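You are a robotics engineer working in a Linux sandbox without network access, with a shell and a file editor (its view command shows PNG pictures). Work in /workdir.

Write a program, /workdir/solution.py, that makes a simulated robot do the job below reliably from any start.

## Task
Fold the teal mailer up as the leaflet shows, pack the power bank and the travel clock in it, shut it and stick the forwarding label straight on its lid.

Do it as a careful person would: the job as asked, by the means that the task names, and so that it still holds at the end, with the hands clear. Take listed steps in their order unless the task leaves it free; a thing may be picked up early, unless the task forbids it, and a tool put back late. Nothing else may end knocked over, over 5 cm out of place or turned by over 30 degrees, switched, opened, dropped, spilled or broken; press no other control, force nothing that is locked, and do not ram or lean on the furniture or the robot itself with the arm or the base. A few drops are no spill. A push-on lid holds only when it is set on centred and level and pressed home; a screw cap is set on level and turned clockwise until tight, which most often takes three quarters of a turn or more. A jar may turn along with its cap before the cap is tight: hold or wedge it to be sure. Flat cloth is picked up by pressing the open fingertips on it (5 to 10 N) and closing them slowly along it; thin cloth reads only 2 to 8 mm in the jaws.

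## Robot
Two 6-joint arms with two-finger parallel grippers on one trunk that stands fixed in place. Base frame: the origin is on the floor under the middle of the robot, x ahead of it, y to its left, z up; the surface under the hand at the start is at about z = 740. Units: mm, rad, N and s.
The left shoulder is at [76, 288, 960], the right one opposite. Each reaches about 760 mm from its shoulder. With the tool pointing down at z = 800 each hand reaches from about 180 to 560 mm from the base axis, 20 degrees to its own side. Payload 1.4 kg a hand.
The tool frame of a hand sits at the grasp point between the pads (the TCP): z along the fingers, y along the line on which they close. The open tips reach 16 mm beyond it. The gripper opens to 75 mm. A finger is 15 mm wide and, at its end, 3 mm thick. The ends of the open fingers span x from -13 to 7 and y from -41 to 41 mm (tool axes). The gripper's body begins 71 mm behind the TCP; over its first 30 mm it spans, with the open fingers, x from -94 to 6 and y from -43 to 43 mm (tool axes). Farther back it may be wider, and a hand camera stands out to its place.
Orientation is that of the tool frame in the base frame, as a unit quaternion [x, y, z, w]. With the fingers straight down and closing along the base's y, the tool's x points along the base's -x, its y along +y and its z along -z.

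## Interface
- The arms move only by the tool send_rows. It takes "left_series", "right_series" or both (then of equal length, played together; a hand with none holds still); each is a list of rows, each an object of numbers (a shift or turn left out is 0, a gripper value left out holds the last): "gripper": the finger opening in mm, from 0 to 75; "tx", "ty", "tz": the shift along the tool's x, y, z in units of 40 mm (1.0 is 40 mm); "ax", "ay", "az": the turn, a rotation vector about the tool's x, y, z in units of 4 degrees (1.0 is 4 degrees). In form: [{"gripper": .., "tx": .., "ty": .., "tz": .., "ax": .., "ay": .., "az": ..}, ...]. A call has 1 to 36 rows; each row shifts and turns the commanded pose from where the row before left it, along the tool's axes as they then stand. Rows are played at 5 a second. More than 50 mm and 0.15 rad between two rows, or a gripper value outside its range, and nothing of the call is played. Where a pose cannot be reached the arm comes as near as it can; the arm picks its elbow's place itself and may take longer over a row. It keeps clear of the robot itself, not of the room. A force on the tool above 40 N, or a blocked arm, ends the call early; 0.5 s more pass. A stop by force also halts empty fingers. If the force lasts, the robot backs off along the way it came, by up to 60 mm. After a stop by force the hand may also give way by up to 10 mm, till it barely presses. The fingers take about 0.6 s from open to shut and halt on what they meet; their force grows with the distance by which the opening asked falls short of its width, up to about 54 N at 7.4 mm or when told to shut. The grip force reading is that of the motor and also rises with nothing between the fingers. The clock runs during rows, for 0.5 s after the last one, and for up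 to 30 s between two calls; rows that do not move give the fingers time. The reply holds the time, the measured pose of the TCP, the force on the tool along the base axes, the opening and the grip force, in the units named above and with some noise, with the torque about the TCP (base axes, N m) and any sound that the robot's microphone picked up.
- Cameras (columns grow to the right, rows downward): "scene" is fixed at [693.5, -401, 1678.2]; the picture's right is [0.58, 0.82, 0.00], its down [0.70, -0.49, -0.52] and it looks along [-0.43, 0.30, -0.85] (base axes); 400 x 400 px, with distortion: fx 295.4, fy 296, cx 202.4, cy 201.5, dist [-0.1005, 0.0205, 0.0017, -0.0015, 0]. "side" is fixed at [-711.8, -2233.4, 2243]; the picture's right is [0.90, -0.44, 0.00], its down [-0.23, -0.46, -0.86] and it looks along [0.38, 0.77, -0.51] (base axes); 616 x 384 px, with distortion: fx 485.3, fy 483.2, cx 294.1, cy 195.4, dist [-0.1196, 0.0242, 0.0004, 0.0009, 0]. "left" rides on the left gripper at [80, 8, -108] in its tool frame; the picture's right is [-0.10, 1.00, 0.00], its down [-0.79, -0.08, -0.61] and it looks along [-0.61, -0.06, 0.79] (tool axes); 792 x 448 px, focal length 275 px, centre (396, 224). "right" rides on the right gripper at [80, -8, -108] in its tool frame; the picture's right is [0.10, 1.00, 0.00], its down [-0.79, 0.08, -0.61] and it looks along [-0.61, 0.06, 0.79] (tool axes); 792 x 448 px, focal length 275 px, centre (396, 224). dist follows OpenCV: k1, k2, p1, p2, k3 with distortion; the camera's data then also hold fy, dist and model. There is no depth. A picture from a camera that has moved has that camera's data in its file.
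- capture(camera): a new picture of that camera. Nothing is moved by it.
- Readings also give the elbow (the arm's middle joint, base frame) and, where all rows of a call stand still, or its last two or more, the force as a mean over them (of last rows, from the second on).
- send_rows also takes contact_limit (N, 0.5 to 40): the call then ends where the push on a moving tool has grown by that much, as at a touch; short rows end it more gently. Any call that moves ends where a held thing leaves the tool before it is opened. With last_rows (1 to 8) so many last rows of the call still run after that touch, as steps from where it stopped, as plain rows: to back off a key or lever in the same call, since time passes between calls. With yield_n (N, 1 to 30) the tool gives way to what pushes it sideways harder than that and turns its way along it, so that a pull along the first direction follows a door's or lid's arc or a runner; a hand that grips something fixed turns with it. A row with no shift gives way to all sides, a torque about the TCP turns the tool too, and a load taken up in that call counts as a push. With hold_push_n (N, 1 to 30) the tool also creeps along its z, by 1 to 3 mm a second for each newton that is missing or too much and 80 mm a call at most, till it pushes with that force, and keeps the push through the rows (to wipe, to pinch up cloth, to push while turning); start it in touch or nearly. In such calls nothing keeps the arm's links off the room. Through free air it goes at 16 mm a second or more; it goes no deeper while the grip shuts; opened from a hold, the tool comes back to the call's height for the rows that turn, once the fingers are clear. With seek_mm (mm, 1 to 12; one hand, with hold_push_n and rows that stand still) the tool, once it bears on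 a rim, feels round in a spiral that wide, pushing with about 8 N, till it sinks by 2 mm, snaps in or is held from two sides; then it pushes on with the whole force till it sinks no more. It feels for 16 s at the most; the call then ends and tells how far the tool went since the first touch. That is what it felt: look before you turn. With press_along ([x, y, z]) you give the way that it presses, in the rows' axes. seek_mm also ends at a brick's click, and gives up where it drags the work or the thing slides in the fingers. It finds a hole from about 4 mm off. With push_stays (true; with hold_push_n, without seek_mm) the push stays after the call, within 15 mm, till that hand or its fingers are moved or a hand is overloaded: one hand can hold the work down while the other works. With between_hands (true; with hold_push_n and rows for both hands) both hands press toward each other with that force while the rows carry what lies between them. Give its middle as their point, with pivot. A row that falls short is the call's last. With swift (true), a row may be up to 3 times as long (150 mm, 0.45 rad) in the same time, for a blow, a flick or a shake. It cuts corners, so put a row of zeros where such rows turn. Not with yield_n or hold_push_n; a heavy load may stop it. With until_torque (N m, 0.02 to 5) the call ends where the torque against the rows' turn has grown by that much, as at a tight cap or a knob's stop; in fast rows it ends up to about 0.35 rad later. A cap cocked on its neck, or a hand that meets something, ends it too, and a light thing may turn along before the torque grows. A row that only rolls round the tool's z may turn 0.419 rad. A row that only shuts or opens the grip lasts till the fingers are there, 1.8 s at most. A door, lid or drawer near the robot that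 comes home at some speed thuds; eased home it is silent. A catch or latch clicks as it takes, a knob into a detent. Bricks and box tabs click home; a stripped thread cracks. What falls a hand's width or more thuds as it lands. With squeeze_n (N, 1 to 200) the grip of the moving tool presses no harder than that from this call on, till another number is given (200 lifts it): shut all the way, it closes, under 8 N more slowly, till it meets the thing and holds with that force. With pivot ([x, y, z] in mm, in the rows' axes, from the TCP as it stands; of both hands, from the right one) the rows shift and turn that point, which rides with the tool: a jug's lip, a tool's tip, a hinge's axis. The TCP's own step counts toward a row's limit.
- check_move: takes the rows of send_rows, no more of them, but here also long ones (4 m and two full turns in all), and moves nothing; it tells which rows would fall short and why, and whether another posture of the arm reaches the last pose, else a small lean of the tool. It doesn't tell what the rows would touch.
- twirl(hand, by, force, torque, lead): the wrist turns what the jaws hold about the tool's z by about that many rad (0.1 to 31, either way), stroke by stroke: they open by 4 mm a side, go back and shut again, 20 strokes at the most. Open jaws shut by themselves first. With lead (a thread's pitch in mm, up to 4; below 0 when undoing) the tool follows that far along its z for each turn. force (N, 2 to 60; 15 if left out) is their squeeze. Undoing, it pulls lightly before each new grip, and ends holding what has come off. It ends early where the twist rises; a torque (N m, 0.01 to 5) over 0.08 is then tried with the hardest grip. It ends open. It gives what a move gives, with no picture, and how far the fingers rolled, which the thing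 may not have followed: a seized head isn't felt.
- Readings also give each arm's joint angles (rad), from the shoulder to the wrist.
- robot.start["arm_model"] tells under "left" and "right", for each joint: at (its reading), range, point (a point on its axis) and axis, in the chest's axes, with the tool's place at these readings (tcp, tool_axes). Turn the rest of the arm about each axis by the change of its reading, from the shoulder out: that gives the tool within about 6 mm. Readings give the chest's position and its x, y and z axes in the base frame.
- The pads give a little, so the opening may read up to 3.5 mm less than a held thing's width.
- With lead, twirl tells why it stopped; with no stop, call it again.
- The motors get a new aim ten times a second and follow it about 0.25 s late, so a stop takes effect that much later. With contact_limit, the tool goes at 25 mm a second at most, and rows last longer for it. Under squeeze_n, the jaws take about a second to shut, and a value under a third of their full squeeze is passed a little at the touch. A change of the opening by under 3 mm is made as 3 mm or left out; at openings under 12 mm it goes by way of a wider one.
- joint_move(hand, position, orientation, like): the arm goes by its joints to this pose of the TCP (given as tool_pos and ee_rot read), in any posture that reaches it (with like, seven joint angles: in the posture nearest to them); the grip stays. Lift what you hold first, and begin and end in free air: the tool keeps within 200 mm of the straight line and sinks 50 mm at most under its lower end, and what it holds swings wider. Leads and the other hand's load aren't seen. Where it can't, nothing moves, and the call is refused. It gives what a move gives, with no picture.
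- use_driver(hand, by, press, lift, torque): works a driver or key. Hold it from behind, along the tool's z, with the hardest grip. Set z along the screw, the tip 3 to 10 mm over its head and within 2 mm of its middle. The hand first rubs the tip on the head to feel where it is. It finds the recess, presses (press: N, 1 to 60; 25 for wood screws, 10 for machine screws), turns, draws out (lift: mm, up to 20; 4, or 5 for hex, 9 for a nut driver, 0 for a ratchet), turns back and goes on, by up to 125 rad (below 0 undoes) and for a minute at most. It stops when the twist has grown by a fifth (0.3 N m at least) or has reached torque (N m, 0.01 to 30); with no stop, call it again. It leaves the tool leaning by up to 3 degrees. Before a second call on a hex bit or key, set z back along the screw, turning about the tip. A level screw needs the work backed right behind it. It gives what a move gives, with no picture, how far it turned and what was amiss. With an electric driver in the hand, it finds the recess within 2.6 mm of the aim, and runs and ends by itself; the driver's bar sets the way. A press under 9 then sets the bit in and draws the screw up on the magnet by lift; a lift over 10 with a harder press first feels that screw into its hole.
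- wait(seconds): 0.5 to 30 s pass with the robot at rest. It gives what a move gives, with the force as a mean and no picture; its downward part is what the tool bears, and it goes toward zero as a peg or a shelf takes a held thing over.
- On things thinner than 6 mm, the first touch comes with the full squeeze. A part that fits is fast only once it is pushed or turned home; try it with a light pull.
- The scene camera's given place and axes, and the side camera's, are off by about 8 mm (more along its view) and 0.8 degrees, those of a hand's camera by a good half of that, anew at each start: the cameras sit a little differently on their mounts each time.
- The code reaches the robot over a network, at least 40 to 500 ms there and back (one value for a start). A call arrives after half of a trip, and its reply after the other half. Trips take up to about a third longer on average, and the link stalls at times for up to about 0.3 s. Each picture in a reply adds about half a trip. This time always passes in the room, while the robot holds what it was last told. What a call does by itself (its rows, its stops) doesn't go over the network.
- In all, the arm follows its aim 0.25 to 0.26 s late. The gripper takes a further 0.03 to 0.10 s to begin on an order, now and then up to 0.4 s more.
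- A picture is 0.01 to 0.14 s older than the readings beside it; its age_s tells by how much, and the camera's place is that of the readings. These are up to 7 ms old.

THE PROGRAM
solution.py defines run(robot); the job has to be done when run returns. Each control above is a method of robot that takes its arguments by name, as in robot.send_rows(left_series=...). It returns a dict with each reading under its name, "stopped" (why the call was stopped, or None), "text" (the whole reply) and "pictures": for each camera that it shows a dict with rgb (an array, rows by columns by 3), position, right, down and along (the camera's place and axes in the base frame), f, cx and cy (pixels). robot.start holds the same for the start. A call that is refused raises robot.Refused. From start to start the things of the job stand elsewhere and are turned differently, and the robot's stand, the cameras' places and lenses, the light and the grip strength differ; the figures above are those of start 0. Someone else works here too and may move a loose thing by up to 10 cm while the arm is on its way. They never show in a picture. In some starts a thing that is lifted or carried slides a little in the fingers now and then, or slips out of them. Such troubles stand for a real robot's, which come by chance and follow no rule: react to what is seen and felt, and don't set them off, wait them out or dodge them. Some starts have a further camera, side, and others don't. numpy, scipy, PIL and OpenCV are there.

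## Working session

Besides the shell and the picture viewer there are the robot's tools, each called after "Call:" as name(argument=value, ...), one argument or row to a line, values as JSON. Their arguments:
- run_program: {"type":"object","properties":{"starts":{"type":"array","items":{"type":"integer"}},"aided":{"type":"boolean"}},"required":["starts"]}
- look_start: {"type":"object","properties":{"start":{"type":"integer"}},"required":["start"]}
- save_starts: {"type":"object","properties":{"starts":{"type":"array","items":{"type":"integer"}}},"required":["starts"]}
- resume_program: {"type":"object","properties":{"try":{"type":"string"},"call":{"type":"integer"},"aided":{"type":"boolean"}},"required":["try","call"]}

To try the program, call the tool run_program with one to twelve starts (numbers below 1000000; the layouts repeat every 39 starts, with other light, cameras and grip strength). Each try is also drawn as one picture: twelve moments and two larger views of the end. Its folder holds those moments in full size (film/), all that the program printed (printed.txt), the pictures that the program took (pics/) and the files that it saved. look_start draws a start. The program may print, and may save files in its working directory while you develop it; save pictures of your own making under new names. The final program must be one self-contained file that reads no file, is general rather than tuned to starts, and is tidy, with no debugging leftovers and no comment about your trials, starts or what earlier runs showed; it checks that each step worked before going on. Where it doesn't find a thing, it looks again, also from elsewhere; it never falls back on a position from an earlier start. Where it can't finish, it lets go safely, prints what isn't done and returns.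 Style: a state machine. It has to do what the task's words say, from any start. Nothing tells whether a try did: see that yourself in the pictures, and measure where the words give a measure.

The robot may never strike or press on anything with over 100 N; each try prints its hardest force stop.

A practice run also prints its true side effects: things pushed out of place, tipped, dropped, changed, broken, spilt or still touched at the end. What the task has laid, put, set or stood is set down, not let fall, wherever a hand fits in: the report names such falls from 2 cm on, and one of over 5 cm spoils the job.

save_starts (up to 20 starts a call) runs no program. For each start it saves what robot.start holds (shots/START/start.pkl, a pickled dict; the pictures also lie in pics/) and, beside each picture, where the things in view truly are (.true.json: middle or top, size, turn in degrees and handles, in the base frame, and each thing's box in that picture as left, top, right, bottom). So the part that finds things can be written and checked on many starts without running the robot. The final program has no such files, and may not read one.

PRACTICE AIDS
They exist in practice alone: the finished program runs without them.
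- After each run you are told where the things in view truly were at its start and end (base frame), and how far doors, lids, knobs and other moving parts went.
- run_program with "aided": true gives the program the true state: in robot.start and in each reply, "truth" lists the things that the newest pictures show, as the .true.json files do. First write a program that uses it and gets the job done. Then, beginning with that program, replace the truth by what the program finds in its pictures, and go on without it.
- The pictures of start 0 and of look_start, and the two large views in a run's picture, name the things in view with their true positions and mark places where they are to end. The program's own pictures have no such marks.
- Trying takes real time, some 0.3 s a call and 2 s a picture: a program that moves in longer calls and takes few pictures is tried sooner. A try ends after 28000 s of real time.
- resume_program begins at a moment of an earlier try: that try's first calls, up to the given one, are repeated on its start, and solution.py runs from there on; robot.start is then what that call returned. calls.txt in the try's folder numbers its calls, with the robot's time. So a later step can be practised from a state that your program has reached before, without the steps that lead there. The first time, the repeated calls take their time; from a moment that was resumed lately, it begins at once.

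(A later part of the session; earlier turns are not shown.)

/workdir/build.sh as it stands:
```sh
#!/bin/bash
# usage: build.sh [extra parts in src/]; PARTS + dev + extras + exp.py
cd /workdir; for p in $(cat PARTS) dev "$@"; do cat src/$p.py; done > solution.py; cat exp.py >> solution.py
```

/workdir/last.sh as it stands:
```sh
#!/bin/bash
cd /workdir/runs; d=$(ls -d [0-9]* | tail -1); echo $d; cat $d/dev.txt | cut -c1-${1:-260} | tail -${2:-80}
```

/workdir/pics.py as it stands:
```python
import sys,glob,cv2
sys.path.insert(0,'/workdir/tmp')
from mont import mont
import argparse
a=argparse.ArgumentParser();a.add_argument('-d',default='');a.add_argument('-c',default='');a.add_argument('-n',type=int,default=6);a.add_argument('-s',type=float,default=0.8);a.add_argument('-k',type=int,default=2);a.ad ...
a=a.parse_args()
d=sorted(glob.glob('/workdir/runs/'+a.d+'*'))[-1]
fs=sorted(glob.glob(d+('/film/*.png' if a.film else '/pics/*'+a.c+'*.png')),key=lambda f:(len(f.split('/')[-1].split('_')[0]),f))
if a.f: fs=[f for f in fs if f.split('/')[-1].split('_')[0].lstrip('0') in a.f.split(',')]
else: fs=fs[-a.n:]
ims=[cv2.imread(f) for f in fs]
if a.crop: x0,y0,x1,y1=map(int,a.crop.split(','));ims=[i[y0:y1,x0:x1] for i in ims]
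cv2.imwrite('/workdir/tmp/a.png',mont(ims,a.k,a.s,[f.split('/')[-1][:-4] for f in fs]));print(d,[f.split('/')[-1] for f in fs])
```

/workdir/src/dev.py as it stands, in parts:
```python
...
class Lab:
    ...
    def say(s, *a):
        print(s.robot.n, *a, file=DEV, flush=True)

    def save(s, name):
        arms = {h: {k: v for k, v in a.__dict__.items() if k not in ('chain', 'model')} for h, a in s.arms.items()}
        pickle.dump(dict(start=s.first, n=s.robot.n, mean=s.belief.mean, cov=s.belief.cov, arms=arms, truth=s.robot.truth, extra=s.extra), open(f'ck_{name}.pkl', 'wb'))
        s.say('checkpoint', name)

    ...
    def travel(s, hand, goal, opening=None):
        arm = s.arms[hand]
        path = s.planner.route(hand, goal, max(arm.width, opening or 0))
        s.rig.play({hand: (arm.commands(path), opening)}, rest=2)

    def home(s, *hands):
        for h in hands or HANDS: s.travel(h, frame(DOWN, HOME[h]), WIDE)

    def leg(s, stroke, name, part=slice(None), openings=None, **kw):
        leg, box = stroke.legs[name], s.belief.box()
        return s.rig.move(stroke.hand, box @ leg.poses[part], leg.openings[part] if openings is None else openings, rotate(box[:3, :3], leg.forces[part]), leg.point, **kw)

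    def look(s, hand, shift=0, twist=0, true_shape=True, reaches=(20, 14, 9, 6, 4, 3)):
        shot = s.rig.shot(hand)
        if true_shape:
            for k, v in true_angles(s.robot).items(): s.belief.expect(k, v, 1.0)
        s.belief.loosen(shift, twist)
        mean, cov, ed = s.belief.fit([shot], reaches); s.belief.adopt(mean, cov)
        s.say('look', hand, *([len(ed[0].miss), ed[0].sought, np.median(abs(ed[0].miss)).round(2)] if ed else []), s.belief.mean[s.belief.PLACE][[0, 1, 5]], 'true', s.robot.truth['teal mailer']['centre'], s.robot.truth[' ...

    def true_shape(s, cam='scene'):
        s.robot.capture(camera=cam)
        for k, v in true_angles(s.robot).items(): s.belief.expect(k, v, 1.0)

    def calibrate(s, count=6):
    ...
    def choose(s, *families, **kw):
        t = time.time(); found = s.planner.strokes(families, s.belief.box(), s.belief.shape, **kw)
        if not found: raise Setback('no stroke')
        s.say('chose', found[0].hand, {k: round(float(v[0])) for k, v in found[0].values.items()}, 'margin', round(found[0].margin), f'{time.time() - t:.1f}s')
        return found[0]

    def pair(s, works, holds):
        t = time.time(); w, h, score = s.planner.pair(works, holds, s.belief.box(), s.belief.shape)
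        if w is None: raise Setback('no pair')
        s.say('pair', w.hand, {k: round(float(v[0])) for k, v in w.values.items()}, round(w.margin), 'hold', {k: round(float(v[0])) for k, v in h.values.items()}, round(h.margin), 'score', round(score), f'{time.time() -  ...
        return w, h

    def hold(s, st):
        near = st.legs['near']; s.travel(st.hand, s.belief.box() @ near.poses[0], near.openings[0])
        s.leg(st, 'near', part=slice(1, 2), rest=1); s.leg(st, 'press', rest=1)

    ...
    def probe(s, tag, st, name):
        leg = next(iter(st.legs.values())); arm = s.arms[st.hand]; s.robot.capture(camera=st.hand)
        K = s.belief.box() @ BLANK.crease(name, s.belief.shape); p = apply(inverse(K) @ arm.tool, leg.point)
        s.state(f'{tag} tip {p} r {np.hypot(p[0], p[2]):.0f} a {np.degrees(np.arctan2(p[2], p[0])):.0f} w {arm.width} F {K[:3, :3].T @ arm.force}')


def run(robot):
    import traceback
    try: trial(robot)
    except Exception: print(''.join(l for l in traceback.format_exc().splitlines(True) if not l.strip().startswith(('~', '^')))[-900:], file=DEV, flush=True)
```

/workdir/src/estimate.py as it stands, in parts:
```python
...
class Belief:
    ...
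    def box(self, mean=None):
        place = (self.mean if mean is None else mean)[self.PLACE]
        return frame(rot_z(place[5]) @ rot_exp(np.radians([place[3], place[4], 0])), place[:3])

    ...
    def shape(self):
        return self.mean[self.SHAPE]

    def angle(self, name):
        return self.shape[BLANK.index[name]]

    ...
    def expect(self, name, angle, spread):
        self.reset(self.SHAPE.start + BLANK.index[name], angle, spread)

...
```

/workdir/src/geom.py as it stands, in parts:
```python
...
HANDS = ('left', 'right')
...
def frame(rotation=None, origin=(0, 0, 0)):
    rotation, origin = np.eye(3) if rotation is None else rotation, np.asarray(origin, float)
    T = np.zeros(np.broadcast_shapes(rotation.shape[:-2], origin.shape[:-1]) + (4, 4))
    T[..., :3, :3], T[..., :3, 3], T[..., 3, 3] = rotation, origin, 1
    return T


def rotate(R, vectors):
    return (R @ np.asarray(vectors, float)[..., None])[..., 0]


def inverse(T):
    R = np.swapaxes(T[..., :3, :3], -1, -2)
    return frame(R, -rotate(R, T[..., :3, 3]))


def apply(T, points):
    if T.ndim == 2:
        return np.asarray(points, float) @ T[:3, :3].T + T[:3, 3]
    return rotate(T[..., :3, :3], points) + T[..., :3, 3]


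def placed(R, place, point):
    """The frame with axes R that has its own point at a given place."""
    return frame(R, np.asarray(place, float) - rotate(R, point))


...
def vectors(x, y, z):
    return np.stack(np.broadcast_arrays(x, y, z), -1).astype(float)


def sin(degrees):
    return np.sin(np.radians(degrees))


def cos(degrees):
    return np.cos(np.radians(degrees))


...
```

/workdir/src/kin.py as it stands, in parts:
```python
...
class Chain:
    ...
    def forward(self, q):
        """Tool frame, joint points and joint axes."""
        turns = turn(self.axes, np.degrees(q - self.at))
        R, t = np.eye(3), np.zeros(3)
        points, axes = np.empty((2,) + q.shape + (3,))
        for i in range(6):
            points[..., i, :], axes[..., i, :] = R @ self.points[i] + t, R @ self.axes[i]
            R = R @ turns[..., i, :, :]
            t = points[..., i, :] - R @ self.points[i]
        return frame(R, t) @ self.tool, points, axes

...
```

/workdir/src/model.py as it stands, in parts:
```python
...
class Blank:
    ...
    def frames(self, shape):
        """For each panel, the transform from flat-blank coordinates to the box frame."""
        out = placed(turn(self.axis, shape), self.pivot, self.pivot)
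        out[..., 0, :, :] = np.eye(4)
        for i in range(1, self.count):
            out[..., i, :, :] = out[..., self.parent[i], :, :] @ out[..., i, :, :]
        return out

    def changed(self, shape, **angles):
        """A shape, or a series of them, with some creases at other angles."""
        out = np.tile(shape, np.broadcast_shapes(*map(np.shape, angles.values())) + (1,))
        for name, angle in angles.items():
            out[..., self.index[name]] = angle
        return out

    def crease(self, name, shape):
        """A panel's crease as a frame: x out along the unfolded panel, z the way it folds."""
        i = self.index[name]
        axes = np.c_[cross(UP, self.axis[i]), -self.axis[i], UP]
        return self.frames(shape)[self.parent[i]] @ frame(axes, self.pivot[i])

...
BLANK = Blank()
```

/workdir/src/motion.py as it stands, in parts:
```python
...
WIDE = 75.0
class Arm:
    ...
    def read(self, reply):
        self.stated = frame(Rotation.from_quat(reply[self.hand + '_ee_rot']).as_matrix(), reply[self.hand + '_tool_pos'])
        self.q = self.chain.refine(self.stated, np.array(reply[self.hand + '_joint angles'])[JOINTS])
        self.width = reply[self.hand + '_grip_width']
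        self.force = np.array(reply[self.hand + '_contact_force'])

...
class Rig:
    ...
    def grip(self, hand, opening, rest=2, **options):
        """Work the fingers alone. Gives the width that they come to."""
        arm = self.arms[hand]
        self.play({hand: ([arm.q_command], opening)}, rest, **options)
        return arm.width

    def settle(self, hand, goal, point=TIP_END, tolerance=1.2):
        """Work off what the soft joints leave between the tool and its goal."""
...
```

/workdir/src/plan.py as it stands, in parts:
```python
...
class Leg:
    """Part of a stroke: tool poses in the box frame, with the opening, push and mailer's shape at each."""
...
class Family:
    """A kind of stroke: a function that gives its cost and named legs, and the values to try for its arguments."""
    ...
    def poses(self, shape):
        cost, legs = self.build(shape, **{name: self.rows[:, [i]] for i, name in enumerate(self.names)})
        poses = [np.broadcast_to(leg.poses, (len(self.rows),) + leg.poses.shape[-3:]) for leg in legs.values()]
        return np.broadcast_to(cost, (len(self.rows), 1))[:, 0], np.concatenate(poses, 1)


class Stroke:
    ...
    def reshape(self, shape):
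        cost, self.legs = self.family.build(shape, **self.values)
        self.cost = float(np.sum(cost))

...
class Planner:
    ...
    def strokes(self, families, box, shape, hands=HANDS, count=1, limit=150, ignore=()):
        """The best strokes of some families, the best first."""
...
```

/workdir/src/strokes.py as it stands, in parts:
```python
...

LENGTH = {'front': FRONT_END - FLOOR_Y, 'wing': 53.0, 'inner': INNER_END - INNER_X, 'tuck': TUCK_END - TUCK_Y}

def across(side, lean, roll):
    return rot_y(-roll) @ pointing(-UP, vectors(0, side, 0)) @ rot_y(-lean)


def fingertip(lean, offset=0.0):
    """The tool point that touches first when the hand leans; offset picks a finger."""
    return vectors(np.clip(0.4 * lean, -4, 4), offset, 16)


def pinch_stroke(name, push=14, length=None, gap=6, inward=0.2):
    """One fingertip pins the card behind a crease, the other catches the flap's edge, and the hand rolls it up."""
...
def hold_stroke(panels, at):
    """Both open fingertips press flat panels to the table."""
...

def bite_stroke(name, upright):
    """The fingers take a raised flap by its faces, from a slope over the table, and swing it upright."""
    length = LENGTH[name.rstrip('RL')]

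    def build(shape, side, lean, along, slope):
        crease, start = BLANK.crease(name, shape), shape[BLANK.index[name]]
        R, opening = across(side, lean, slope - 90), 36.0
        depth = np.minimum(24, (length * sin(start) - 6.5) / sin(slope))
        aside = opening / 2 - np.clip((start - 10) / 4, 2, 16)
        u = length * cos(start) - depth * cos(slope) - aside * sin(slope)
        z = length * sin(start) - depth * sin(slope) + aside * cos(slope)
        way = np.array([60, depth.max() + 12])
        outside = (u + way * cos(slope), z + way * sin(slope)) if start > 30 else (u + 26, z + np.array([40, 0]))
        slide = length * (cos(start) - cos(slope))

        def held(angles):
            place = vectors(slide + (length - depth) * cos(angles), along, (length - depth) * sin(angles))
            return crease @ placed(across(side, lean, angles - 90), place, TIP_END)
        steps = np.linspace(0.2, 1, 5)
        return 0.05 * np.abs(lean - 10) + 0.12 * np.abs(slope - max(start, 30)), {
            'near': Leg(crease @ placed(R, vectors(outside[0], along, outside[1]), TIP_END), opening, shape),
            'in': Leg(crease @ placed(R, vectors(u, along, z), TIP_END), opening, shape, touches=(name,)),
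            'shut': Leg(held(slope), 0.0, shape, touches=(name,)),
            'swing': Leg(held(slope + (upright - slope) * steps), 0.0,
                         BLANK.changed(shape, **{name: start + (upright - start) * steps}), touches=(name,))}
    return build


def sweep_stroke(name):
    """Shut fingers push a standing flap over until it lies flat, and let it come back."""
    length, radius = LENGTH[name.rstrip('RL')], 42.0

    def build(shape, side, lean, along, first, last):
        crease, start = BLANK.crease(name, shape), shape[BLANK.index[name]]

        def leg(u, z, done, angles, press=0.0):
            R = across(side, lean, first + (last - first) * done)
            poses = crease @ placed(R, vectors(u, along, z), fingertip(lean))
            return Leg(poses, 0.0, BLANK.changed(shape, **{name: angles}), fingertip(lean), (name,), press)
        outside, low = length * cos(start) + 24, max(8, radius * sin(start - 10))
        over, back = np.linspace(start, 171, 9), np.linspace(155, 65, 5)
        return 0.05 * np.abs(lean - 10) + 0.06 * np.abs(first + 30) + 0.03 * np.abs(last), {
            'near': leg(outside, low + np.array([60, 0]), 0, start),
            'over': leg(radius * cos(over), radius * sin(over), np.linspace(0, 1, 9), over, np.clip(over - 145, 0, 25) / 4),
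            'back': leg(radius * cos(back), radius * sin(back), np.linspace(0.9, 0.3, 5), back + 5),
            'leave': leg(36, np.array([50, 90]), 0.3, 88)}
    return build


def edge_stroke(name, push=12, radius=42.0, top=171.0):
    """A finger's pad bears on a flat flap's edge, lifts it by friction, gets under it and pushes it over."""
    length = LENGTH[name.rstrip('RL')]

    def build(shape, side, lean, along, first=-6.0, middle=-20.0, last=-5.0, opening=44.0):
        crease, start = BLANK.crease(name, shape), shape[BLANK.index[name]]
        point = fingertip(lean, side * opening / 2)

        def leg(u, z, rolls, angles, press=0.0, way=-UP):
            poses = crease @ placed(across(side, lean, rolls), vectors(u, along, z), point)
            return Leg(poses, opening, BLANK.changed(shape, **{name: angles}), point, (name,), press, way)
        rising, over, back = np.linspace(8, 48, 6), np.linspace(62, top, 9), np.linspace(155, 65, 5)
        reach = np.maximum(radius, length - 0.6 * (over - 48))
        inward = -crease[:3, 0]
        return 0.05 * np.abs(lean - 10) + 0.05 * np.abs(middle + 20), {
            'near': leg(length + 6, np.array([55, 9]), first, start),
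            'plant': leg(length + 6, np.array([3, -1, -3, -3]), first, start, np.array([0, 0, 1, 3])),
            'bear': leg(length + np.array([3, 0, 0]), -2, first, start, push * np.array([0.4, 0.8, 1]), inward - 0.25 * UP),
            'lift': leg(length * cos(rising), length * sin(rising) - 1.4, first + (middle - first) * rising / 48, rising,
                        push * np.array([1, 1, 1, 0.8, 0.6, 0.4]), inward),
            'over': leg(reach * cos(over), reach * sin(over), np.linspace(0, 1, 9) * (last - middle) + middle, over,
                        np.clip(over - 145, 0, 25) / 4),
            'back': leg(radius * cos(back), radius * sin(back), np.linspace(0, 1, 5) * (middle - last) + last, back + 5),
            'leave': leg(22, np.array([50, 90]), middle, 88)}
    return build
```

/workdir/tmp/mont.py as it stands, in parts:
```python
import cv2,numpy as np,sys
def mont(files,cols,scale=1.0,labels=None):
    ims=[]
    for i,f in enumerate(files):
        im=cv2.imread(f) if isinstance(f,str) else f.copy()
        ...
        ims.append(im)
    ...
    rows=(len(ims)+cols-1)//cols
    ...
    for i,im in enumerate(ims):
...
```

```bash
cd /workdir && python3 - <<'E'
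s=open('src/model.py').read()
s=s.replace("return self.frames(shape)[self.parent[i]] @ frame(axes, self.pivot[i])","return self.frames(shape)[..., self.parent[i], :, :] @ frame(axes, self.pivot[i])")
open('src/model.py','w').write(s)
s=open('src/strokes.py').read()
a=s.index('def bite_stroke'); b=s.index('def sweep_stroke'); c=s.index('def edge_stroke')
s=s[:a]+'''def bite_stroke(name, **carried):
    """The fingers take a raised flap by its faces, from a slope over the table, and carry creases to other angles."""
    length = LENGTH[name.rstrip('RL')]

    def build(shape, side, lean, along, slope, end):
        crease, start = BLANK.crease(name, shape), shape[BLANK.index[name]]
        R, opening, point = across(side, lean, slope - 90), 36.0, fingertip(lean)
        depth = np.minimum(24, (length * sin(start) - 6.5) / sin(slope))
        aside = opening / 2 - np.clip((start - 10) / 4, 2, 16)
        u = length * cos(start) - depth * cos(slope) - aside * sin(slope)
        z = length * sin(start) - depth * sin(slope) + aside * cos(slope)
        way = np.array([60, depth.max() + 12])
        outside = (u + way * cos(slope), z + way * sin(slope)) if start > 30 else (u + 26, z + np.array([40, 0]))

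        def held(angles):
            place = vectors((length - depth) * cos(angles), along, (length - depth) * sin(angles))
            return placed(across(side, lean, angles - 90), place, point)
        steps = np.linspace(0, 1, 7)[1:]
        angles = slope + (end - slope) * steps
        others = {other: shape[BLANK.index[other]] * (1 - steps) + angle * steps for other, angle in carried.items()}
        swung = BLANK.crease(name, BLANK.changed(shape, **others)) @ held(angles)
        shapes = BLANK.changed(shape, **others, **{name: angles})
        last = np.reshape(shapes, (-1, BLANK.count))[-1]
        return 0.03 * np.abs(lean - 10) + 0.12 * np.abs(slope - max(start, 30)), {
            'near': Leg(crease @ placed(R, vectors(outside[0], along, outside[1]), point), opening, shape),
            'in': Leg(crease @ placed(R, vectors(u, along, z), point), opening, shape, touches=(name,)),
            'shut': Leg(crease @ held(slope), 0.0, shape, touches=(name,)),
            'swing': Leg(swung, 0.0, shapes, touches=(name,)),
            'leave': Leg(swung[..., -1:, :, :] @ frame(None, vectors(0, 0, np.array([-10, -45]))), opening, last, touches=(name,))}
    return build


'''+s[b:c].rstrip()+'\n'
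open('src/strokes.py','w').write(s)
s=open('src/dev.py').read()
s=s.replace("\n\ndef run(robot):","""
    def pinch(L, name, roll, leans, alongs, push=14, squeeze=8, gap=5, hands=HANDS):
        st = L.choose(Family(pinch_stroke(name, push, None, gap, 0.15), side=(1, -1), lean=leans, roll=[roll], along=alongs), hands=hands); h = st.hand; arm = L.arms[h]
        side = st.values['side'][0]; lean = st.values['lean'][0]; K = BLANK.crease(name, L.belief.shape)
        def tips(): return ' '.join(str(apply(inverse(L.belief.box() @ K) @ arm.tool, fingertip(lean, s * side * arm.width / 2))) for s in (-1, 1))
        def state(tag, cams=()): L.state(f'{tag} {tips()} w {arm.width} F {(L.belief.box() @ K)[:3, :3].T @ arm.force}', cams=cams)
        near = st.legs['near']; L.travel(h, L.belief.box() @ near.poses[0], WIDE); L.look(h, 1, .3)
        L.leg(st, 'near', part=slice(1, 2), rest=2); L.rig.settle(h, L.belief.box() @ near.poses[1], near.point)
        L.leg(st, 'press', rest=2)
        L.leg(st, 'shut', openings=0, squeeze_n=squeeze, rest=3); state('shut')
        try:
            L.leg(st, 'roll', part=slice(0, 3), openings=0, angle=7); state('top', [h])
            L.leg(st, 'roll', part=slice(3, 5), openings=0, angle=7); state('back', [h])
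            L.leg(st, 'open', rest=2)
        except Setback as e: L.say(e); L.rig.grip(h, WIDE)
        L.leg(st, 'leave', squeeze_n=200); L.look(h, 2, .5); state('done')
        return h


def run(robot):""")
open('src/dev.py','w').write(s)
E
cat > exp.py <<'E'


def trial(robot):
    L = Lab(robot)
    L.calibrate(); L.save('cal')
    h = L.pinch('front_earR', 40, (0, 10, 20), (-75, -80, 75, 80))
    L.home(h); L.save('ear')
E
./build.sh && python3 dry.py 2
```

```text
  File "/workdir/solution.py", line 1325, in run
  File "/workdir/solution.py", line 1331, in trial
  File "/workdir/solution.py", line 1274, in calibrate
  File "/workdir/solution.py", line 575, in see_fingertips
AttributeError: 'NoneType' object has no attribute 'ravel'
dry ok, clock 46
```

Call:
run_program(
  starts=[2],
  aided=true,
)

```text
start 2: the program ran to its end; ended at 97 s after 40 calls; force stops 0; side effects: none; picture: runs/037_start2/film.png
truly, at the start (base frame, mm): teal mailer middle [462.0, 54.0, 741.0], turned -120.0 degrees; power bank middle [536.0, -214.0, 748.0], turned -172.0 degrees; teal mailer inside top [465.0, 51.0, 743.0], turned -120.0 degrees; travel clock middle [294.0, -224.0, 749.0], turned 139.0 degrees; forwarding label middle [518.0, 338.0, 815.0], turned -56.0 degrees; teal mailer right inner wall middle [367.0, -110.0, 741.0], turned to 0.0 degrees (shut 90.0, open 0.0); teal mailer right front ear middle [332.0, 2.0, 741.0], turned to -0.0 degrees (shut 90.0, open 0.0); teal mailer front wall middle [386.0, 98.0, 741.0], turned to 0.0 degrees (shut 90.0, open 0.0); teal mailer right wall top middle [384.0, -80.0, 741.0], turned to -0.0 degrees (shut 90.0, open 0.0); teal mailer right outer wall middle [401.0, -50.0, 741.0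], turned to -0.0 degrees (shut 90.0, open 0.0); teal mailer left front ear middle [442.0, 192.0, 741.0], turned to -0.0 degrees (shut 90.0, open 0.0); teal mailer right back ear middle [481.0, -85.0, 741.0], turned to -0.0 degrees (shut 90.0, open 0.0); teal mailer left outer wall middle [522.0, 157.0, 741.0], turned to -0.0 degrees (shut 90.0, open 0.0); teal mailer right lid wing middle [562.0, -121.0, 741.0], turned to 0.0 degrees (shut 90.0, open 0.0); teal mailer left wall top middle [540.0, 187.0, 741.0], turned to -0.0 degrees (shut 90.0, open 0.0); teal mailer back wall middle [538.0, 9.0, 741.0], turned to -0.0 degrees (shut 90.0, open 0.0)
truly, at the end (base frame, mm): teal mailer middle [462.0, 54.0, 741.0], turned -120.0 degrees; power bank middle [536.0, -214.0, 748.0], turned -172.0 degrees; teal mailer inside top [465.0, 51.0, 743.0], turned -120.0 degrees; travel clock middle [294.0, -224.0, 749.0], turned 139.0 degrees; forwarding label middle [518.0, 338.0, 815.0], turned -56.0 degrees; teal mailer left front ear middle [442.0, 192.0, 741.0], turned to -0.0 degrees (shut 90.0, open 0.0); teal mailer right inner wall middle [367.0, -110.0, 741.0], turned to 0.0 degrees (shut 90.0, open 0.0); teal mailer front wall middle [386.0, 98.0, 741.0], turned to 0.0 degrees (shut 90.0, open 0.0); teal mailer right wall top middle [384.0, -80.0, 741.0], turned to -0.0 degrees (shut 90.0, open 0.0); label feeder middle [558.0, 364.0, 777.0], turned -56.0 degrees; teal mailer right outer wall middle [401.0, -50.0, 741.0], turned to -0.0 degrees (shut 90.0, open 0.0); teal mailer left outer wall middle [522.0, 157.0, 741.0], turned to -0.0 degrees (shut 90.0, open 0.0); teal mailer left wall top middle [540.0, 187.0, 741.0], turned to -0.0 degrees (shut 90.0, open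 0.0); teal mailer right front ear middle [332.0, 2.0, 741.0], turned to -0.0 degrees (shut 90.0, open 0.0); teal mailer left inner wall middle [557.0, 217.0, 741.0], turned to 0.0 degrees (shut 90.0, open 0.0); teal mailer right back ear middle [481.0, -85.0, 741.0], turned to -0.0 degrees (shut 90.0, open 0.0)
truly, parts that move: teal mailer right inner wall turns from 90 (shut) to 0 (open) degrees: 0 at the start, 0 to 0 on the way, 0 at the end; teal mailer right front ear turns from 90 (shut) to 0 (open) degrees: -0 at the start, -0 to -0 on the way, -0 at the end; teal mailer front wall turns from 90 (shut) to 0 (open) degrees: 0 at the start, 0 to 0 on the way, 0 at the end; teal mailer right wall top turns from 90 (shut) to 0 (open) degrees: -0 at the start, -0 to -0 on the way, -0 at the end; teal mailer right outer wall turns from 90 (shut) to 0 (open) degrees: -0 at the start, -0 to -0 on the way, -0 at the end; teal mailer left front ear turns from 90 (shut) to 0 (open) degrees: -0 at the start, -0 to -0 on the way, -0 at the end; teal mailer right back ear turns from 90 (shut) to 0 (open) degrees: -0 at the start, -0 to -0 on the way, -0 at the end; teal mailer left outer wall turns from 90 (shut) to 0 (open) degrees: -0 at the start, -0 to -0 on the way, -0 at the end
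```

```bash
cd /workdir && ./last.sh
```

```text
037_start2
21 left tips True
40 right tips True
40 calibrated [ 463.8   62.5  741.4    0.    -0.  -118.7]
40 checkpoint cal
Traceback (most recent call last):
  File "solution.py", line 1325, in run
    try: trial(robot)
  File "solution.py", line 1332, in trial
    h = L.pinch('front_earR', 40, (0, 10, 20), (-75, -80, 75, 80))
  File "solution.py", line 1306, in pinch
    st = L.choose(Family(pinch_stroke(name, push, None, gap, 0.15), side=(1, -1), lean=leans, roll=[roll], along=alongs), hands=hands); h = st.hand; arm = L.arms[h]
  File "solution.py", line 1082, in pinch_stroke
    length = length or LENGTH[name.rstrip('RL')]
KeyError: 'front_ear'
```

```bash
cd /workdir && sed -i "s/^LENGTH = {'front': FRONT_END - FLOOR_Y, 'wing': 53.0,/LENGTH = {'front': FRONT_END - FLOOR_Y, 'front_ear': 50.6, 'back_ear': 50.6, 'wing': 53.0,/" src/strokes.py && cat > exp.py <<'E'

HOLD_LID = Family(hold_stroke(('lid', 'back', 'floor'), (0, 100)), x=(-50, 0, 50), y=(-70, -30, 30, 70), facing=range(0, 360, 45), lean=(0, 15, 30))

def trial(robot):
    L = Lab(robot, '/workdir/runs/037_start2/ck_cal.pkl')
    h = L.pinch('front_earR', 40, (0, 10, 20), (-80,))
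    L.home(h); L.save('ear')
    if L.belief.angle('front_earR') < 1: L.belief.expect('front_earR', 18, 1)
    w, h = L.pair([Family(bite_stroke('front_earR', front=60), side=(1, -1), lean=(-30, -15, 0, 15, 30, 45), along=(-80, -90), slope=(30, 38, 46), end=(25, 40, 55))], [HOLD_LID])
    L.hold(h)
    near = w.legs['near']; L.travel(w.hand, L.belief.box() @ near.poses[0], near.openings[0]); L.look(w.hand, 2, .5)
    L.leg(w, 'near', part=slice(1, 2), rest=2); L.rig.settle(w.hand, L.belief.box() @ near.poses[1], near.point); L.probe('near', w, 'front_earR')
    L.leg(w, 'in', step=6, rest=1); L.probe('in', w, 'front_earR')
    L.leg(w, 'shut', rest=3); L.probe('shut', w, 'front_earR')
    for i in (0, 2, 4): L.leg(w, 'swing', part=slice(i, i + 2), step=8); L.probe('swing', w, 'front')
    L.rig.grip(w.hand, 36); L.leg(w, 'leave'); L.probe('left', w, 'front')
    L.home(); L.true_shape(); L.save('front')
E
./build.sh && python3 dry.py 2
```

```text
40 chose left {'side': -1, 'lean': 10, 'roll': 40, 'along': -80} margin 12 0.1s
56 pair right {'side': 1, 'lean': -15, 'along': -80, 'slope': 46, 'end': 40} 11 hold {'x': -50, 'y': -70, 'facing': 135, 'lean': 15} 17 score 8 2.4s
dry ok, clock 70
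```

Call:
resume_program(
  try="037_start2",
  call=40,
  aided=true,
)

```text
start 2: the program ran to its end; ended at 186 s after 42 calls; force stops 0; side effects: none; picture: runs/038_start2/film.png
truly, at the start (base frame, mm): teal mailer middle [462.0, 54.0, 741.0], turned -120.0 degrees; power bank middle [536.0, -214.0, 748.0], turned -172.0 degrees; teal mailer inside top [465.0, 51.0, 743.0], turned -120.0 degrees; travel clock middle [294.0, -224.0, 749.0], turned 139.0 degrees; forwarding label middle [518.0, 338.0, 815.0], turned -56.0 degrees; teal mailer right inner wall middle [367.0, -110.0, 741.0], turned to 0.0 degrees (shut 90.0, open 0.0); teal mailer right front ear middle [332.0, 2.0, 741.0], turned to -0.0 degrees (shut 90.0, open 0.0); teal mailer front wall middle [386.0, 98.0, 741.0], turned to 0.0 degrees (shut 90.0, open 0.0); teal mailer right wall top middle [384.0, -80.0, 741.0], turned to -0.0 degrees (shut 90.0, open 0.0); teal mailer right outer wall middle [401.0, -50.0, 741.0], turned to -0.0 degrees (shut 90.0, open 0.0); teal mailer left front ear middle [442.0, 192.0, 741.0], turned to -0.0 degrees (shut 90.0, open 0.0); teal mailer right back ear middle [481.0, -85.0, 741.0], turned to -0.0 degrees (shut 90.0, open 0.0); teal mailer left outer wall middle [522.0, 157.0, 741.0], turned to -0.0 degrees (shut 90.0, open 0.0); teal mailer right lid wing middle [562.0, -121.0, 741.0], turned to 0.0 degrees (shut 90.0, open 0.0); teal mailer left wall top middle [540.0, 187.0, 741.0], turned to -0.0 degrees (shut 90.0, open 0.0); teal mailer back wall middle [538.0, 9.0, 741.0], turned to -0.0 degrees (shut 90.0, open 0.0)
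truly, at the end (base frame, mm): teal mailer middle [466.0, 57.0, 742.0], turned -121.0 degrees; power bank middle [536.0, -214.0, 748.0], turned -172.0 degrees; teal mailer inside top [469.0, 55.0, 743.0], turned -121.0 degrees; travel clock middle [294.0, -224.0, 749.0], turned 139.0 degrees; forwarding label middle [518.0, 338.0, 815.0], turned -56.0 degrees; teal mailer left front ear middle [450.0, 194.0, 756.0], turned to 0.8 degrees (shut 90.0, open 0.0); teal mailer front wall middle [393.0, 100.0, 756.0], turned to 27.5 degrees (shut 90.0, open 0.0); teal mailer right inner wall middle [369.0, -106.0, 742.0], turned to -0.0 degrees (shut 90.0, open 0.0); label feeder middle [558.0, 364.0, 777.0], turned -56.0 degrees; teal mailer right wall top middle [387.0, -76.0, 742.0], turned to -0.0 degrees (shut 90.0, open 0.0); teal mailer right front ear middle [343.0, 4.0, 764.0], turned to 24.1 degrees (shut 90.0, open 0.0); teal mailer left outer wall middle [527.0, 160.0, 742.0], turned to 0.3 degrees (shut 90.0, open 0.0); teal mailer left wall top middle [544.0, 190.0, 742.0], turned to -0.0 degrees (shut 90.0, open 0.0); teal mailer right outer wall middle [405.0, -46.0, 742.0], turned to 0.1 degrees (shut 90.0, open 0.0); teal mailer left inner wall middle [562.0, 220.0, 742.0], turned to -0.0 degrees (shut 90.0, open 0.0); teal mailer right back ear middle [484.0, -82.0, 742.0], turned to 0.1 degrees (shut 90.0, open 0.0)
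truly, parts that move: teal mailer right inner wall turns from 90 (shut) to 0 (open) degrees: 0 at the start, 0 to 0 on the way, -0 at the end; teal mailer right front ear turns from 90 (shut) to 0 (open) degrees: -0 at the start, -0 to 50.9 on the way, 24.1 at the end; teal mailer front wall turns from 90 (shut) to 0 (open) degrees: 0 at the start, 0 to 59 on the way, 27.5 at the end; teal mailer right wall top turns from 90 (shut) to 0 (open) degrees: -0 at the start, -0 to -0 on the way, -0 at the end; teal mailer right outer wall turns from 90 (shut) to 0 (open) degrees: -0 at the start, -0 to 0.1 on the way, 0.1 at the end; teal mailer left front ear turns from 90 (shut) to 0 (open) degrees: -0 at the start, -0 to 0.8 on the way, 0.8 at the end; teal mailer right back ear turns from 90 (shut) to 0 (open) degrees: -0 at the start, -0 to 0.1 on the way, 0.1 at the end; teal mailer left outer wall turns from 90 (shut) to 0 (open) degrees: -0 at the start, -0 to 1 on the way, 0.3 at the end
```

```bash
cd /workdir && ./last.sh; python3 pics.py -c right -n 9 -k 3 -s 0.55
```

```text
038_start2
40 chose left {'side': -1, 'lean': 10, 'roll': 40, 'along': -80} margin 12 0.1s
42 look left 270 386 0.2 [ 463.5   62.  -118.6] true [462.0, 54.0, 741.0] -120.0
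48 shut [-17.5 -81.5  -1.8] [ 53.5 -81.1  -3.9] w 71.0 F [ 3.8  1.2 12.8] | [461.0, 53.0, 742.0] -120.0 0 
50 top [-16.7 -80.9  -0.9] [ 26.5 -80.4  36.1] w 56.9 F [ 1.7 -1.1 14.3] | [465.0, 56.0, 742.0] -121.0 0 front_earR=23
52 back [ -6.9 -81.1  -0.2] [ -6.9 -81.1  -0.2] w 0.0 F [-1.   0.4  7.6] | [463.0, 54.0, 742.0] -120.0 0 front_earR=18
55 look left 241 335 0.2 [ 464.4   64.  -119.2] true [464.0, 56.0, 742.0] -121.0
55 done [-14.6 -77.9  56.9] [ 59.5 -77.6  68. ] w 74.9 F [ 0.4 -0.  -3.2] | [464.0, 56.0, 742.0] -121.0 0 front_earR=17
56 checkpoint ear
56 pair right {'side': 1, 'lean': -15, 'along': -80, 'slope': 46, 'end': 40} 7 hold {'x': -50, 'y': -70, 'facing': 135, 'lean': 15} 16 score 5 2.5s
61 look right 157 204 0.24 [ 466.1   65.9 -119.6] true [464.0, 56.0, 741.0] -121.0
66 near tip [ 54.2 -77.   17.5] r 57 a 18 w 35.9 F [-1.6 -0.1 -3.1] | [464.0, 56.0, 741.0] -121.0 0 front_earR=17
68 in tip [ 27.1 -77.5  16.8] r 32 a 32 w 35.9 F [3.3 0.4 4.2] | [464.0, 56.0, 741.0] -121.0 0 front_earR=20
70 shut tip [ 23.2 -75.2  25.7] r 35 a 48 w 2.0 F [-6.4  1.6 -9.3] | [464.0, 55.0, 743.0] -121.0 1 back_earL=1 front_earL=1 front_earR=44 outerL=1
72 swing tip [  9.6 110.3  29. ] r 30 a 72 w 2.0 F [-0.1 -1.7 -6.9] | [464.0, 54.0, 743.0] -120.0 1 back=1 back_earL=1 front=17 front_earL=1 front_earR=44 outerL=1
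74 swing tip [ -1.6 112.1  29.4] r 29 a 93 w 2.0 F [ 2.2  0.1 -0.7] | [464.0, 54.0, 742.0] -120.0 1 back=1 back_earL=1 front=38 front_earL=1 front_earR=42 outerL=1
76 swing tip [-13.  113.2  26.6] r 30 a 116 w 2.0 F [2.8 1.  1.9] | [464.0, 54.0, 742.0] -120.0 0 back_earL=1 front=59 front_earL=1 front_earR=39 outerL=1
79 left tip [-31.5 144.3  54.7] r 63 a 120 w 36.3 F [-2.2 -2.8 -1.9] | [464.0, 54.0, 741.0] -120.0 0 back_earL=1 front=28 front_earL=1 front_earR=24 outerL=1
82 checkpoint front
/workdir/runs/038_start2 ['084_right.png', '089_right.png', '092_right.png', '094_right.png', '096_right.png', '098_right.png', '101_right.png', '104_right.png']
```

```bash
cd /workdir && cat > exp.py <<'E'

HOLD_LID = Family(hold_stroke(('lid', 'back', 'floor'), (0, 100)), x=(-50, 0, 50), y=(-30, 0, 30, 70), facing=range(0, 360, 45), lean=(0, 15, 30))

def trial(robot):
    L = Lab(robot, '/workdir/runs/038_start2/ck_front.pkl')
    w, h = L.pair([Family(sweep_stroke('front'), side=(1, -1), lean=(0, 15, 30), along=(-40, 40), first=(-55, -45), last=(-20, -5))], [HOLD_LID])
    L.hold(h)
    near = w.legs['near']; L.travel(w.hand, L.belief.box() @ near.poses[0], near.openings[0]); L.look(w.hand, 2, .5)
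    L.leg(w, 'near', part=slice(1, 2), rest=2); L.probe('near', w, 'front')
    for i in range(9): L.leg(w, 'over', part=slice(i, i + 1), step=6); L.probe('over', w, 'front')
    for i in range(5): L.leg(w, 'back', part=slice(i, i + 1), step=6); L.probe('back', w, 'front')
    L.leg(w, 'leave'); L.probe('left', w, 'front')
    L.home(); L.true_shape(); L.save('front')
E
./build.sh && python3 dry.py 2
```

```text
82 pair left {'side': 1, 'lean': 0, 'along': -40, 'first': -45, 'last': -5} 15 hold {'x': 50, 'y': -30, 'facing': 225, 'lean': 30} 15 score 12 1.2s
dry ok, clock 46
```

Call:
resume_program(
  try="038_start2",
  call=82,
  aided=true,
)

```text
start 2: the program ran to its end; ended at 262 s after 40 calls; force stops 0; side effects: none; picture: runs/039_start2/film.png
truly, at the start (base frame, mm): teal mailer middle [462.0, 54.0, 741.0], turned -120.0 degrees; power bank middle [536.0, -214.0, 748.0], turned -172.0 degrees; teal mailer inside top [465.0, 51.0, 743.0], turned -120.0 degrees; travel clock middle [294.0, -224.0, 749.0], turned 139.0 degrees; forwarding label middle [518.0, 338.0, 815.0], turned -56.0 degrees; teal mailer right inner wall middle [367.0, -110.0, 741.0], turned to 0.0 degrees (shut 90.0, open 0.0); teal mailer right front ear middle [332.0, 2.0, 741.0], turned to -0.0 degrees (shut 90.0, open 0.0); teal mailer front wall middle [386.0, 98.0, 741.0], turned to 0.0 degrees (shut 90.0, open 0.0); teal mailer right wall top middle [384.0, -80.0, 741.0], turned to -0.0 degrees (shut 90.0, open 0.0); teal mailer right outer wall middle [401.0, -50.0, 741.0], turned to -0.0 degrees (shut 90.0, open 0.0); teal mailer left front ear middle [442.0, 192.0, 741.0], turned to -0.0 degrees (shut 90.0, open 0.0); teal mailer right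 back ear middle [481.0, -85.0, 741.0], turned to -0.0 degrees (shut 90.0, open 0.0); teal mailer left outer wall middle [522.0, 157.0, 741.0], turned to -0.0 degrees (shut 90.0, open 0.0); teal mailer right lid wing middle [562.0, -121.0, 741.0], turned to 0.0 degrees (shut 90.0, open 0.0); teal mailer left wall top middle [540.0, 187.0, 741.0], turned to -0.0 degrees (shut 90.0, open 0.0); teal mailer back wall middle [538.0, 9.0, 741.0], turned to -0.0 degrees (shut 90.0, open 0.0)
truly, at the end (base frame, mm): teal mailer middle [486.0, 51.0, 741.0], turned -125.0 degrees; power bank middle [536.0, -214.0, 748.0], turned -172.0 degrees; teal mailer inside top [489.0, 49.0, 743.0], turned -125.0 degrees; travel clock middle [294.0, -224.0, 749.0], turned 139.0 degrees; forwarding label middle [518.0, 338.0, 815.0], turned -56.0 degrees; teal mailer left front ear middle [481.0, 189.0, 756.0], turned to 0.8 degrees (shut 90.0, open 0.0); teal mailer right inner wall middle [378.0, -104.0, 742.0], turned to -0.0 degrees (shut 90.0, open 0.0); teal mailer front wall middle [417.0, 99.0, 756.0], turned to 27.4 degrees (shut 90.0, open 0.0); label feeder middle [558.0, 364.0, 777.0], turned -56.0 degrees; teal mailer right wall top middle [398.0, -76.0, 742.0], turned to -0.0 degrees (shut 90.0, open 0.0); teal mailer right front ear middle [360.0, 7.0, 764.0], turned to 23.8 degrees (shut 90.0, open 0.0); teal mailer right outer wall middle [418.0, -47.0, 742.0], turned to 0.1 degrees (shut 90.0, open 0.0); teal mailer left outer wall middle [555.0, 150.0, 742.0], turned to 0.4 degrees (shut 90.0, open 0.0); teal mailer right back ear middle [494.0, -89.0, 742.0], turned to 0.5 degrees (shut 90.0, open 0.0); teal mailer left wall top middle [575.0, 178.0, 742.0], turned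 to -0.0 degrees (shut 90.0, open 0.0); teal mailer left inner wall middle [594.0, 206.0, 742.0], turned to -0.0 degrees (shut 90.0, open 0.0)
truly, parts that move: teal mailer right inner wall turns from 90 (shut) to 0 (open) degrees: 0 at the start, 0 to 0 on the way, -0 at the end; teal mailer right front ear turns from 90 (shut) to 0 (open) degrees: -0 at the start, -0 to 50.9 on the way, 23.8 at the end; teal mailer front wall turns from 90 (shut) to 0 (open) degrees: 0 at the start, 0 to 59 on the way, 27.4 at the end; teal mailer right wall top turns from 90 (shut) to 0 (open) degrees: -0 at the start, -0 to -0 on the way, -0 at the end; teal mailer right outer wall turns from 90 (shut) to 0 (open) degrees: -0 at the start, -0 to 0.3 on the way, 0.1 at the end; teal mailer left front ear turns from 90 (shut) to 0 (open) degrees: -0 at the start, -0 to 0.8 on the way, 0.8 at the end; teal mailer right back ear turns from 90 (shut) to 0 (open) degrees: -0 at the start, -0 to 0.5 on the way, 0.5 at the end; teal mailer left outer wall turns from 90 (shut) to 0 (open) degrees: -0 at the start, -0 to 1 on the way, 0.4 at the end
```

```bash
cd /workdir && ./last.sh
```

```text
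039_start2
82 pair left {'side': 1, 'lean': 0, 'along': -40, 'first': -45, 'last': -5} 15 hold {'x': 50, 'y': -30, 'facing': 225, 'lean': 30} 15 score 12 0.7s
87 look left 138 237 0.2 [ 469.8   67.4 -119.6] true [466.0, 57.0, 742.0] -121.0
89 near tip [ 81.3 -39.2  11.7] r 82 a 8 w 0.0 F [1.6 1.4 3. ] | [466.0, 57.0, 741.0] -121.0 0 back_earL=1 front=27 front_earL=1 front_earR=24
91 over tip [ 46.  -40.8  14.5] r 48 a 17 w 0.0 F [4.2 0.1 2.2] | [466.0, 57.0, 741.0] -121.0 0 front=30 front_earL=1 front_earR=24
93 over tip [ 40.6 -40.4  23.5] r 47 a 30 w 0.0 F [ 3.4 -1.3 -3.7] | [466.0, 57.0, 742.0] -121.0 0 front=41 front_earL=1 front_earR=24
95 over tip [ 40.5 -40.4  24.8] r 47 a 31 w 0.0 F [ 6.1 -2.4 -1.9] | [466.0, 57.0, 741.0] -121.0 0 front=44 front_earL=1 front_earR=24
97 over tip [ 42.2 -40.   23.3] r 48 a 29 w 0.0 F [12.6 -2.2  5.6] | [466.0, 57.0, 741.0] -121.0 0 front=44 front_earL=1 front_earR=24
99 over tip [ 39.8 -41.3  23.8] r 46 a 31 w 0.0 F [14.2 -1.   7.3] | [470.0, 56.0, 741.0] -121.0 0 front=44 front_earL=1 front_earR=24
101 over tip [ 39.  -41.7  20.9] r 44 a 28 w 0.0 F [13.4 -2.6  5.6] | [474.0, 53.0, 741.0] -122.0 0 front=41 front_earL=1 front_earR=24
103 over tip [ 34.3 -43.4  18.4] r 39 a 28 w 0.0 F [14.1 -1.9  4.7] | [480.0, 49.0, 741.0] -123.0 0 front=39 front_earL=1 front_earR=24
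105 over tip [ 37.2 -46.6   2.3] r 37 a 3 w 0.0 F [14.8 -3.7  4.7] | [485.0, 46.0, 741.0] -124.0 0 front=21 front_earL=1 front_earR=24
107 over tip [ 40.3 -46.7  -4.5] r 41 a -6 w 0.0 F [14.6 -3.8 11.7] | [486.0, 46.0, 741.0] -124.0 0 front=15 front_earL=1 front_earR=24
109 back tip [ 35.4 -47.3   4.6] r 36 a 7 w 0.0 F [ 2.6 -5.6  1.9] | [486.0, 46.0, 741.0] -124.0 0 front=23 front_earL=1 front_earR=24
111 back tip [ 26.7 -47.4  17.1] r 32 a 33 w 0.0 F [ 2.7 -4.   2.3] | [486.0, 46.0, 741.0] -124.0 0 front=36 front_earL=1 front_earR=24
113 back tip [ 20.2 -46.4  24.5] r 32 a 51 w 0.0 F [-0.5 -2.1  0.5] | [486.0, 46.0, 741.0] -124.0 0 front=42 front_earL=1 front_earR=24
115 back tip [ 21.3 -43.2  29.1] r 36 a 54 w 0.0 F [-2.7 -0.9 -2. ] | [487.0, 46.0, 741.0] -124.0 0 front=40 front_earL=1 front_earR=24
117 back tip [ 23.6 -36.7  34.9] r 42 a 56 w 0.0 F [-4.1  0.4 -2. ] | [487.0, 46.0, 741.0] -124.0 0 front=28 front_earL=1 front_earR=24
119 left tip [ 31.5 -38.5  95.3] r 100 a 72 w 0.0 F [-0.4  1.9 -1.5] | [487.0, 46.0, 741.0] -124.0 0 back_earL=1 front=28 front_earL=1 front_earR=24
122 checkpoint front
```

```bash
cd /workdir && ls runs/039_start2/pics | tail -18 | tr '\n' ' '; python3 pics.py -c left -n 16 -k 4 -s 0.8 --crop 200,60,590,380
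```

```text
136_left.json 136_left.png 138_left.json 138_left.png 141_left.json 141_left.png 143_left.json 143_left.png 145_left.json 145_left.png 147_left.json 147_left.png 149_left.json 149_left.png 152_left.json 152_left.png 155_scene.json 155_scene.png /workdir/runs/039_start2 ['118_left.png', '120_left.png', '122_left.png', '124_left.png', '127_left.png', '129_left.png', '131_left.png', '133_left.png', '136_left.png', '138_left.png', '141_left.png', '143_left.png', '145_left.png', '147_left.png', '149_left.png', '152_left.png']
```

View /workdir/tmp/a.png

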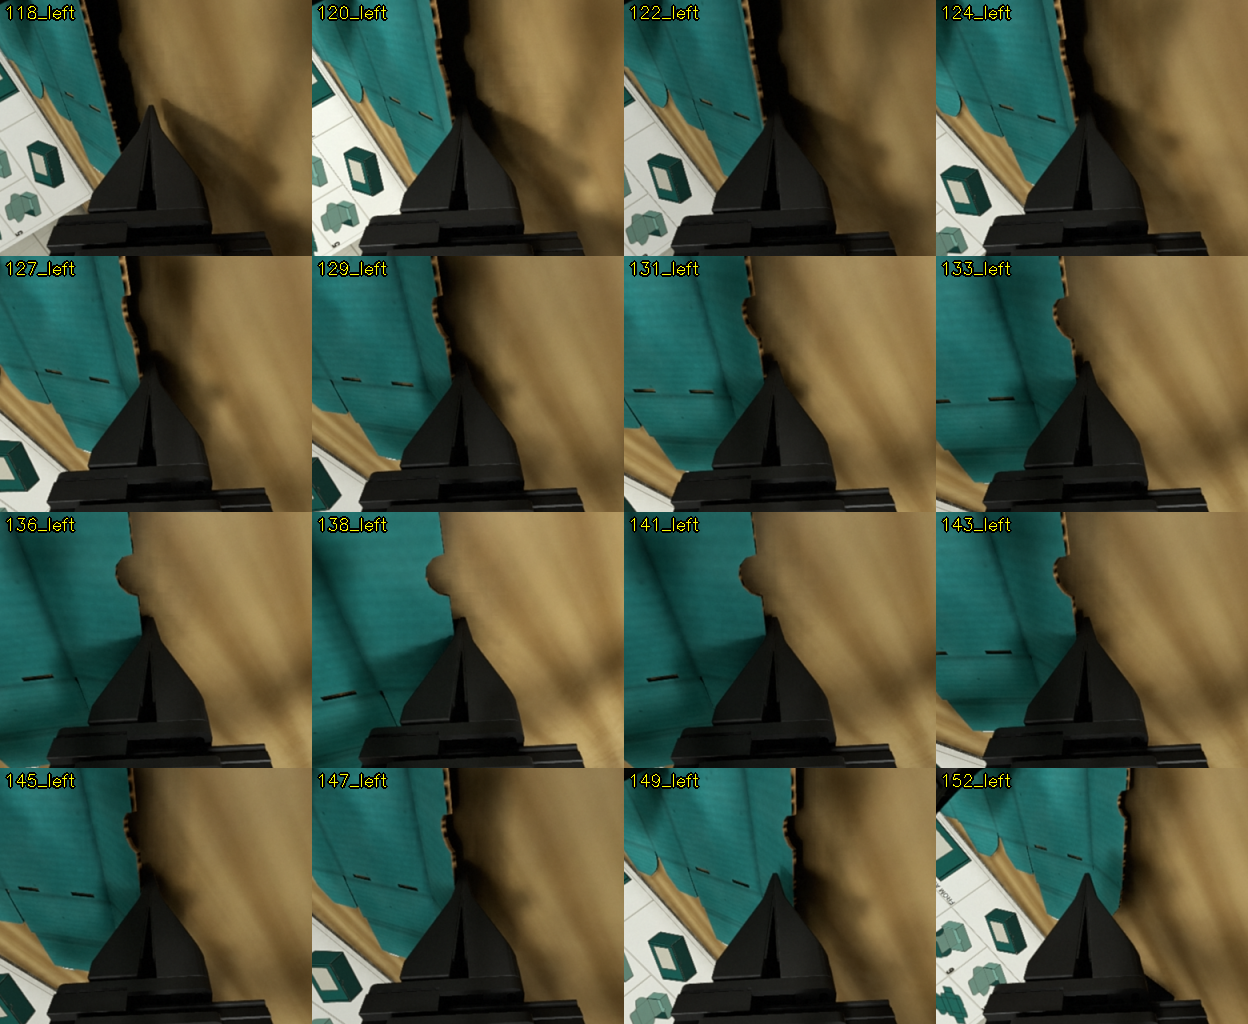

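```bash
cd /workdir && python3 - <<'E'
s=open('src/strokes.py').read()
b=s.index('def sweep_stroke')
s=s[:b]+'''def sweep_stroke(name, push=3.0, radius=44.0, opening=44.0):
    """A finger's pad goes under a raised flap, pushes it over until it lies flat, and lets it come back."""
    length = LENGTH[name.rstrip('RL')]

    def build(shape, side, lean, along, first, last):
        crease, start = BLANK.crease(name, shape), shape[BLANK.index[name]]
        point = fingertip(lean, side * opening / 2)

        def leg(u, z, slopes, angles, press=0.0):
            poses = crease @ placed(across(side, lean, slopes - 90), vectors(u, along, z), point)
            way = rotate(crease[:3, :3], vectors(-sin(angles), 0, cos(angles)))
            return Leg(poses, opening, BLANK.changed(shape, **{name: angles}), point, (name,), press, way)

        def arc(angles, press):
            slopes = np.clip(0.8 * angles - 5, first, last)
            u, z = radius * cos(angles) + 1.4 * sin(angles), radius * sin(angles) - 1.4 * cos(angles)
            return leg(u, z, slopes, np.maximum(angles, start), press)
        under = max(start - 18, 10)
        over, back = np.linspace(under, 173, 12), np.linspace(160, 70, 6)
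        low = radius * sin(under) + np.array([50, 8])
        return 0.05 * np.abs(lean - 10) + 0.06 * np.abs(first - 35) + 0.03 * np.abs(last - 90), {
            'near': leg(length * cos(start) + 14, low, first, start),
            'over': arc(over, push * np.clip((over - start) / 40, 0, 1)),
            'back': arc(back, push * np.clip((back - 90) / 80, 0, 1)),
            'leave': leg(np.array([18, 22]), np.array([55, 95]), np.clip(60, first, last), 88)}
    return build
'''
open('src/strokes.py','w').write(s)
s=open('exp.py').read()
s=s.replace("first=(-55, -45), last=(-20, -5)","first=(30, 38, 45), last=(70, 85)").replace("range(9)","range(12)").replace("range(5)","range(6)")
open('exp.py','w').write(s)
E
./build.sh && python3 dry.py 2
```

```text
82 pair left {'side': 1, 'lean': 0, 'along': -40, 'first': 38, 'last': 85} 16 hold {'x': 50, 'y': 0, 'facing': 225, 'lean': 30} 15 score 12 0.7s
dry ok, clock 50
```

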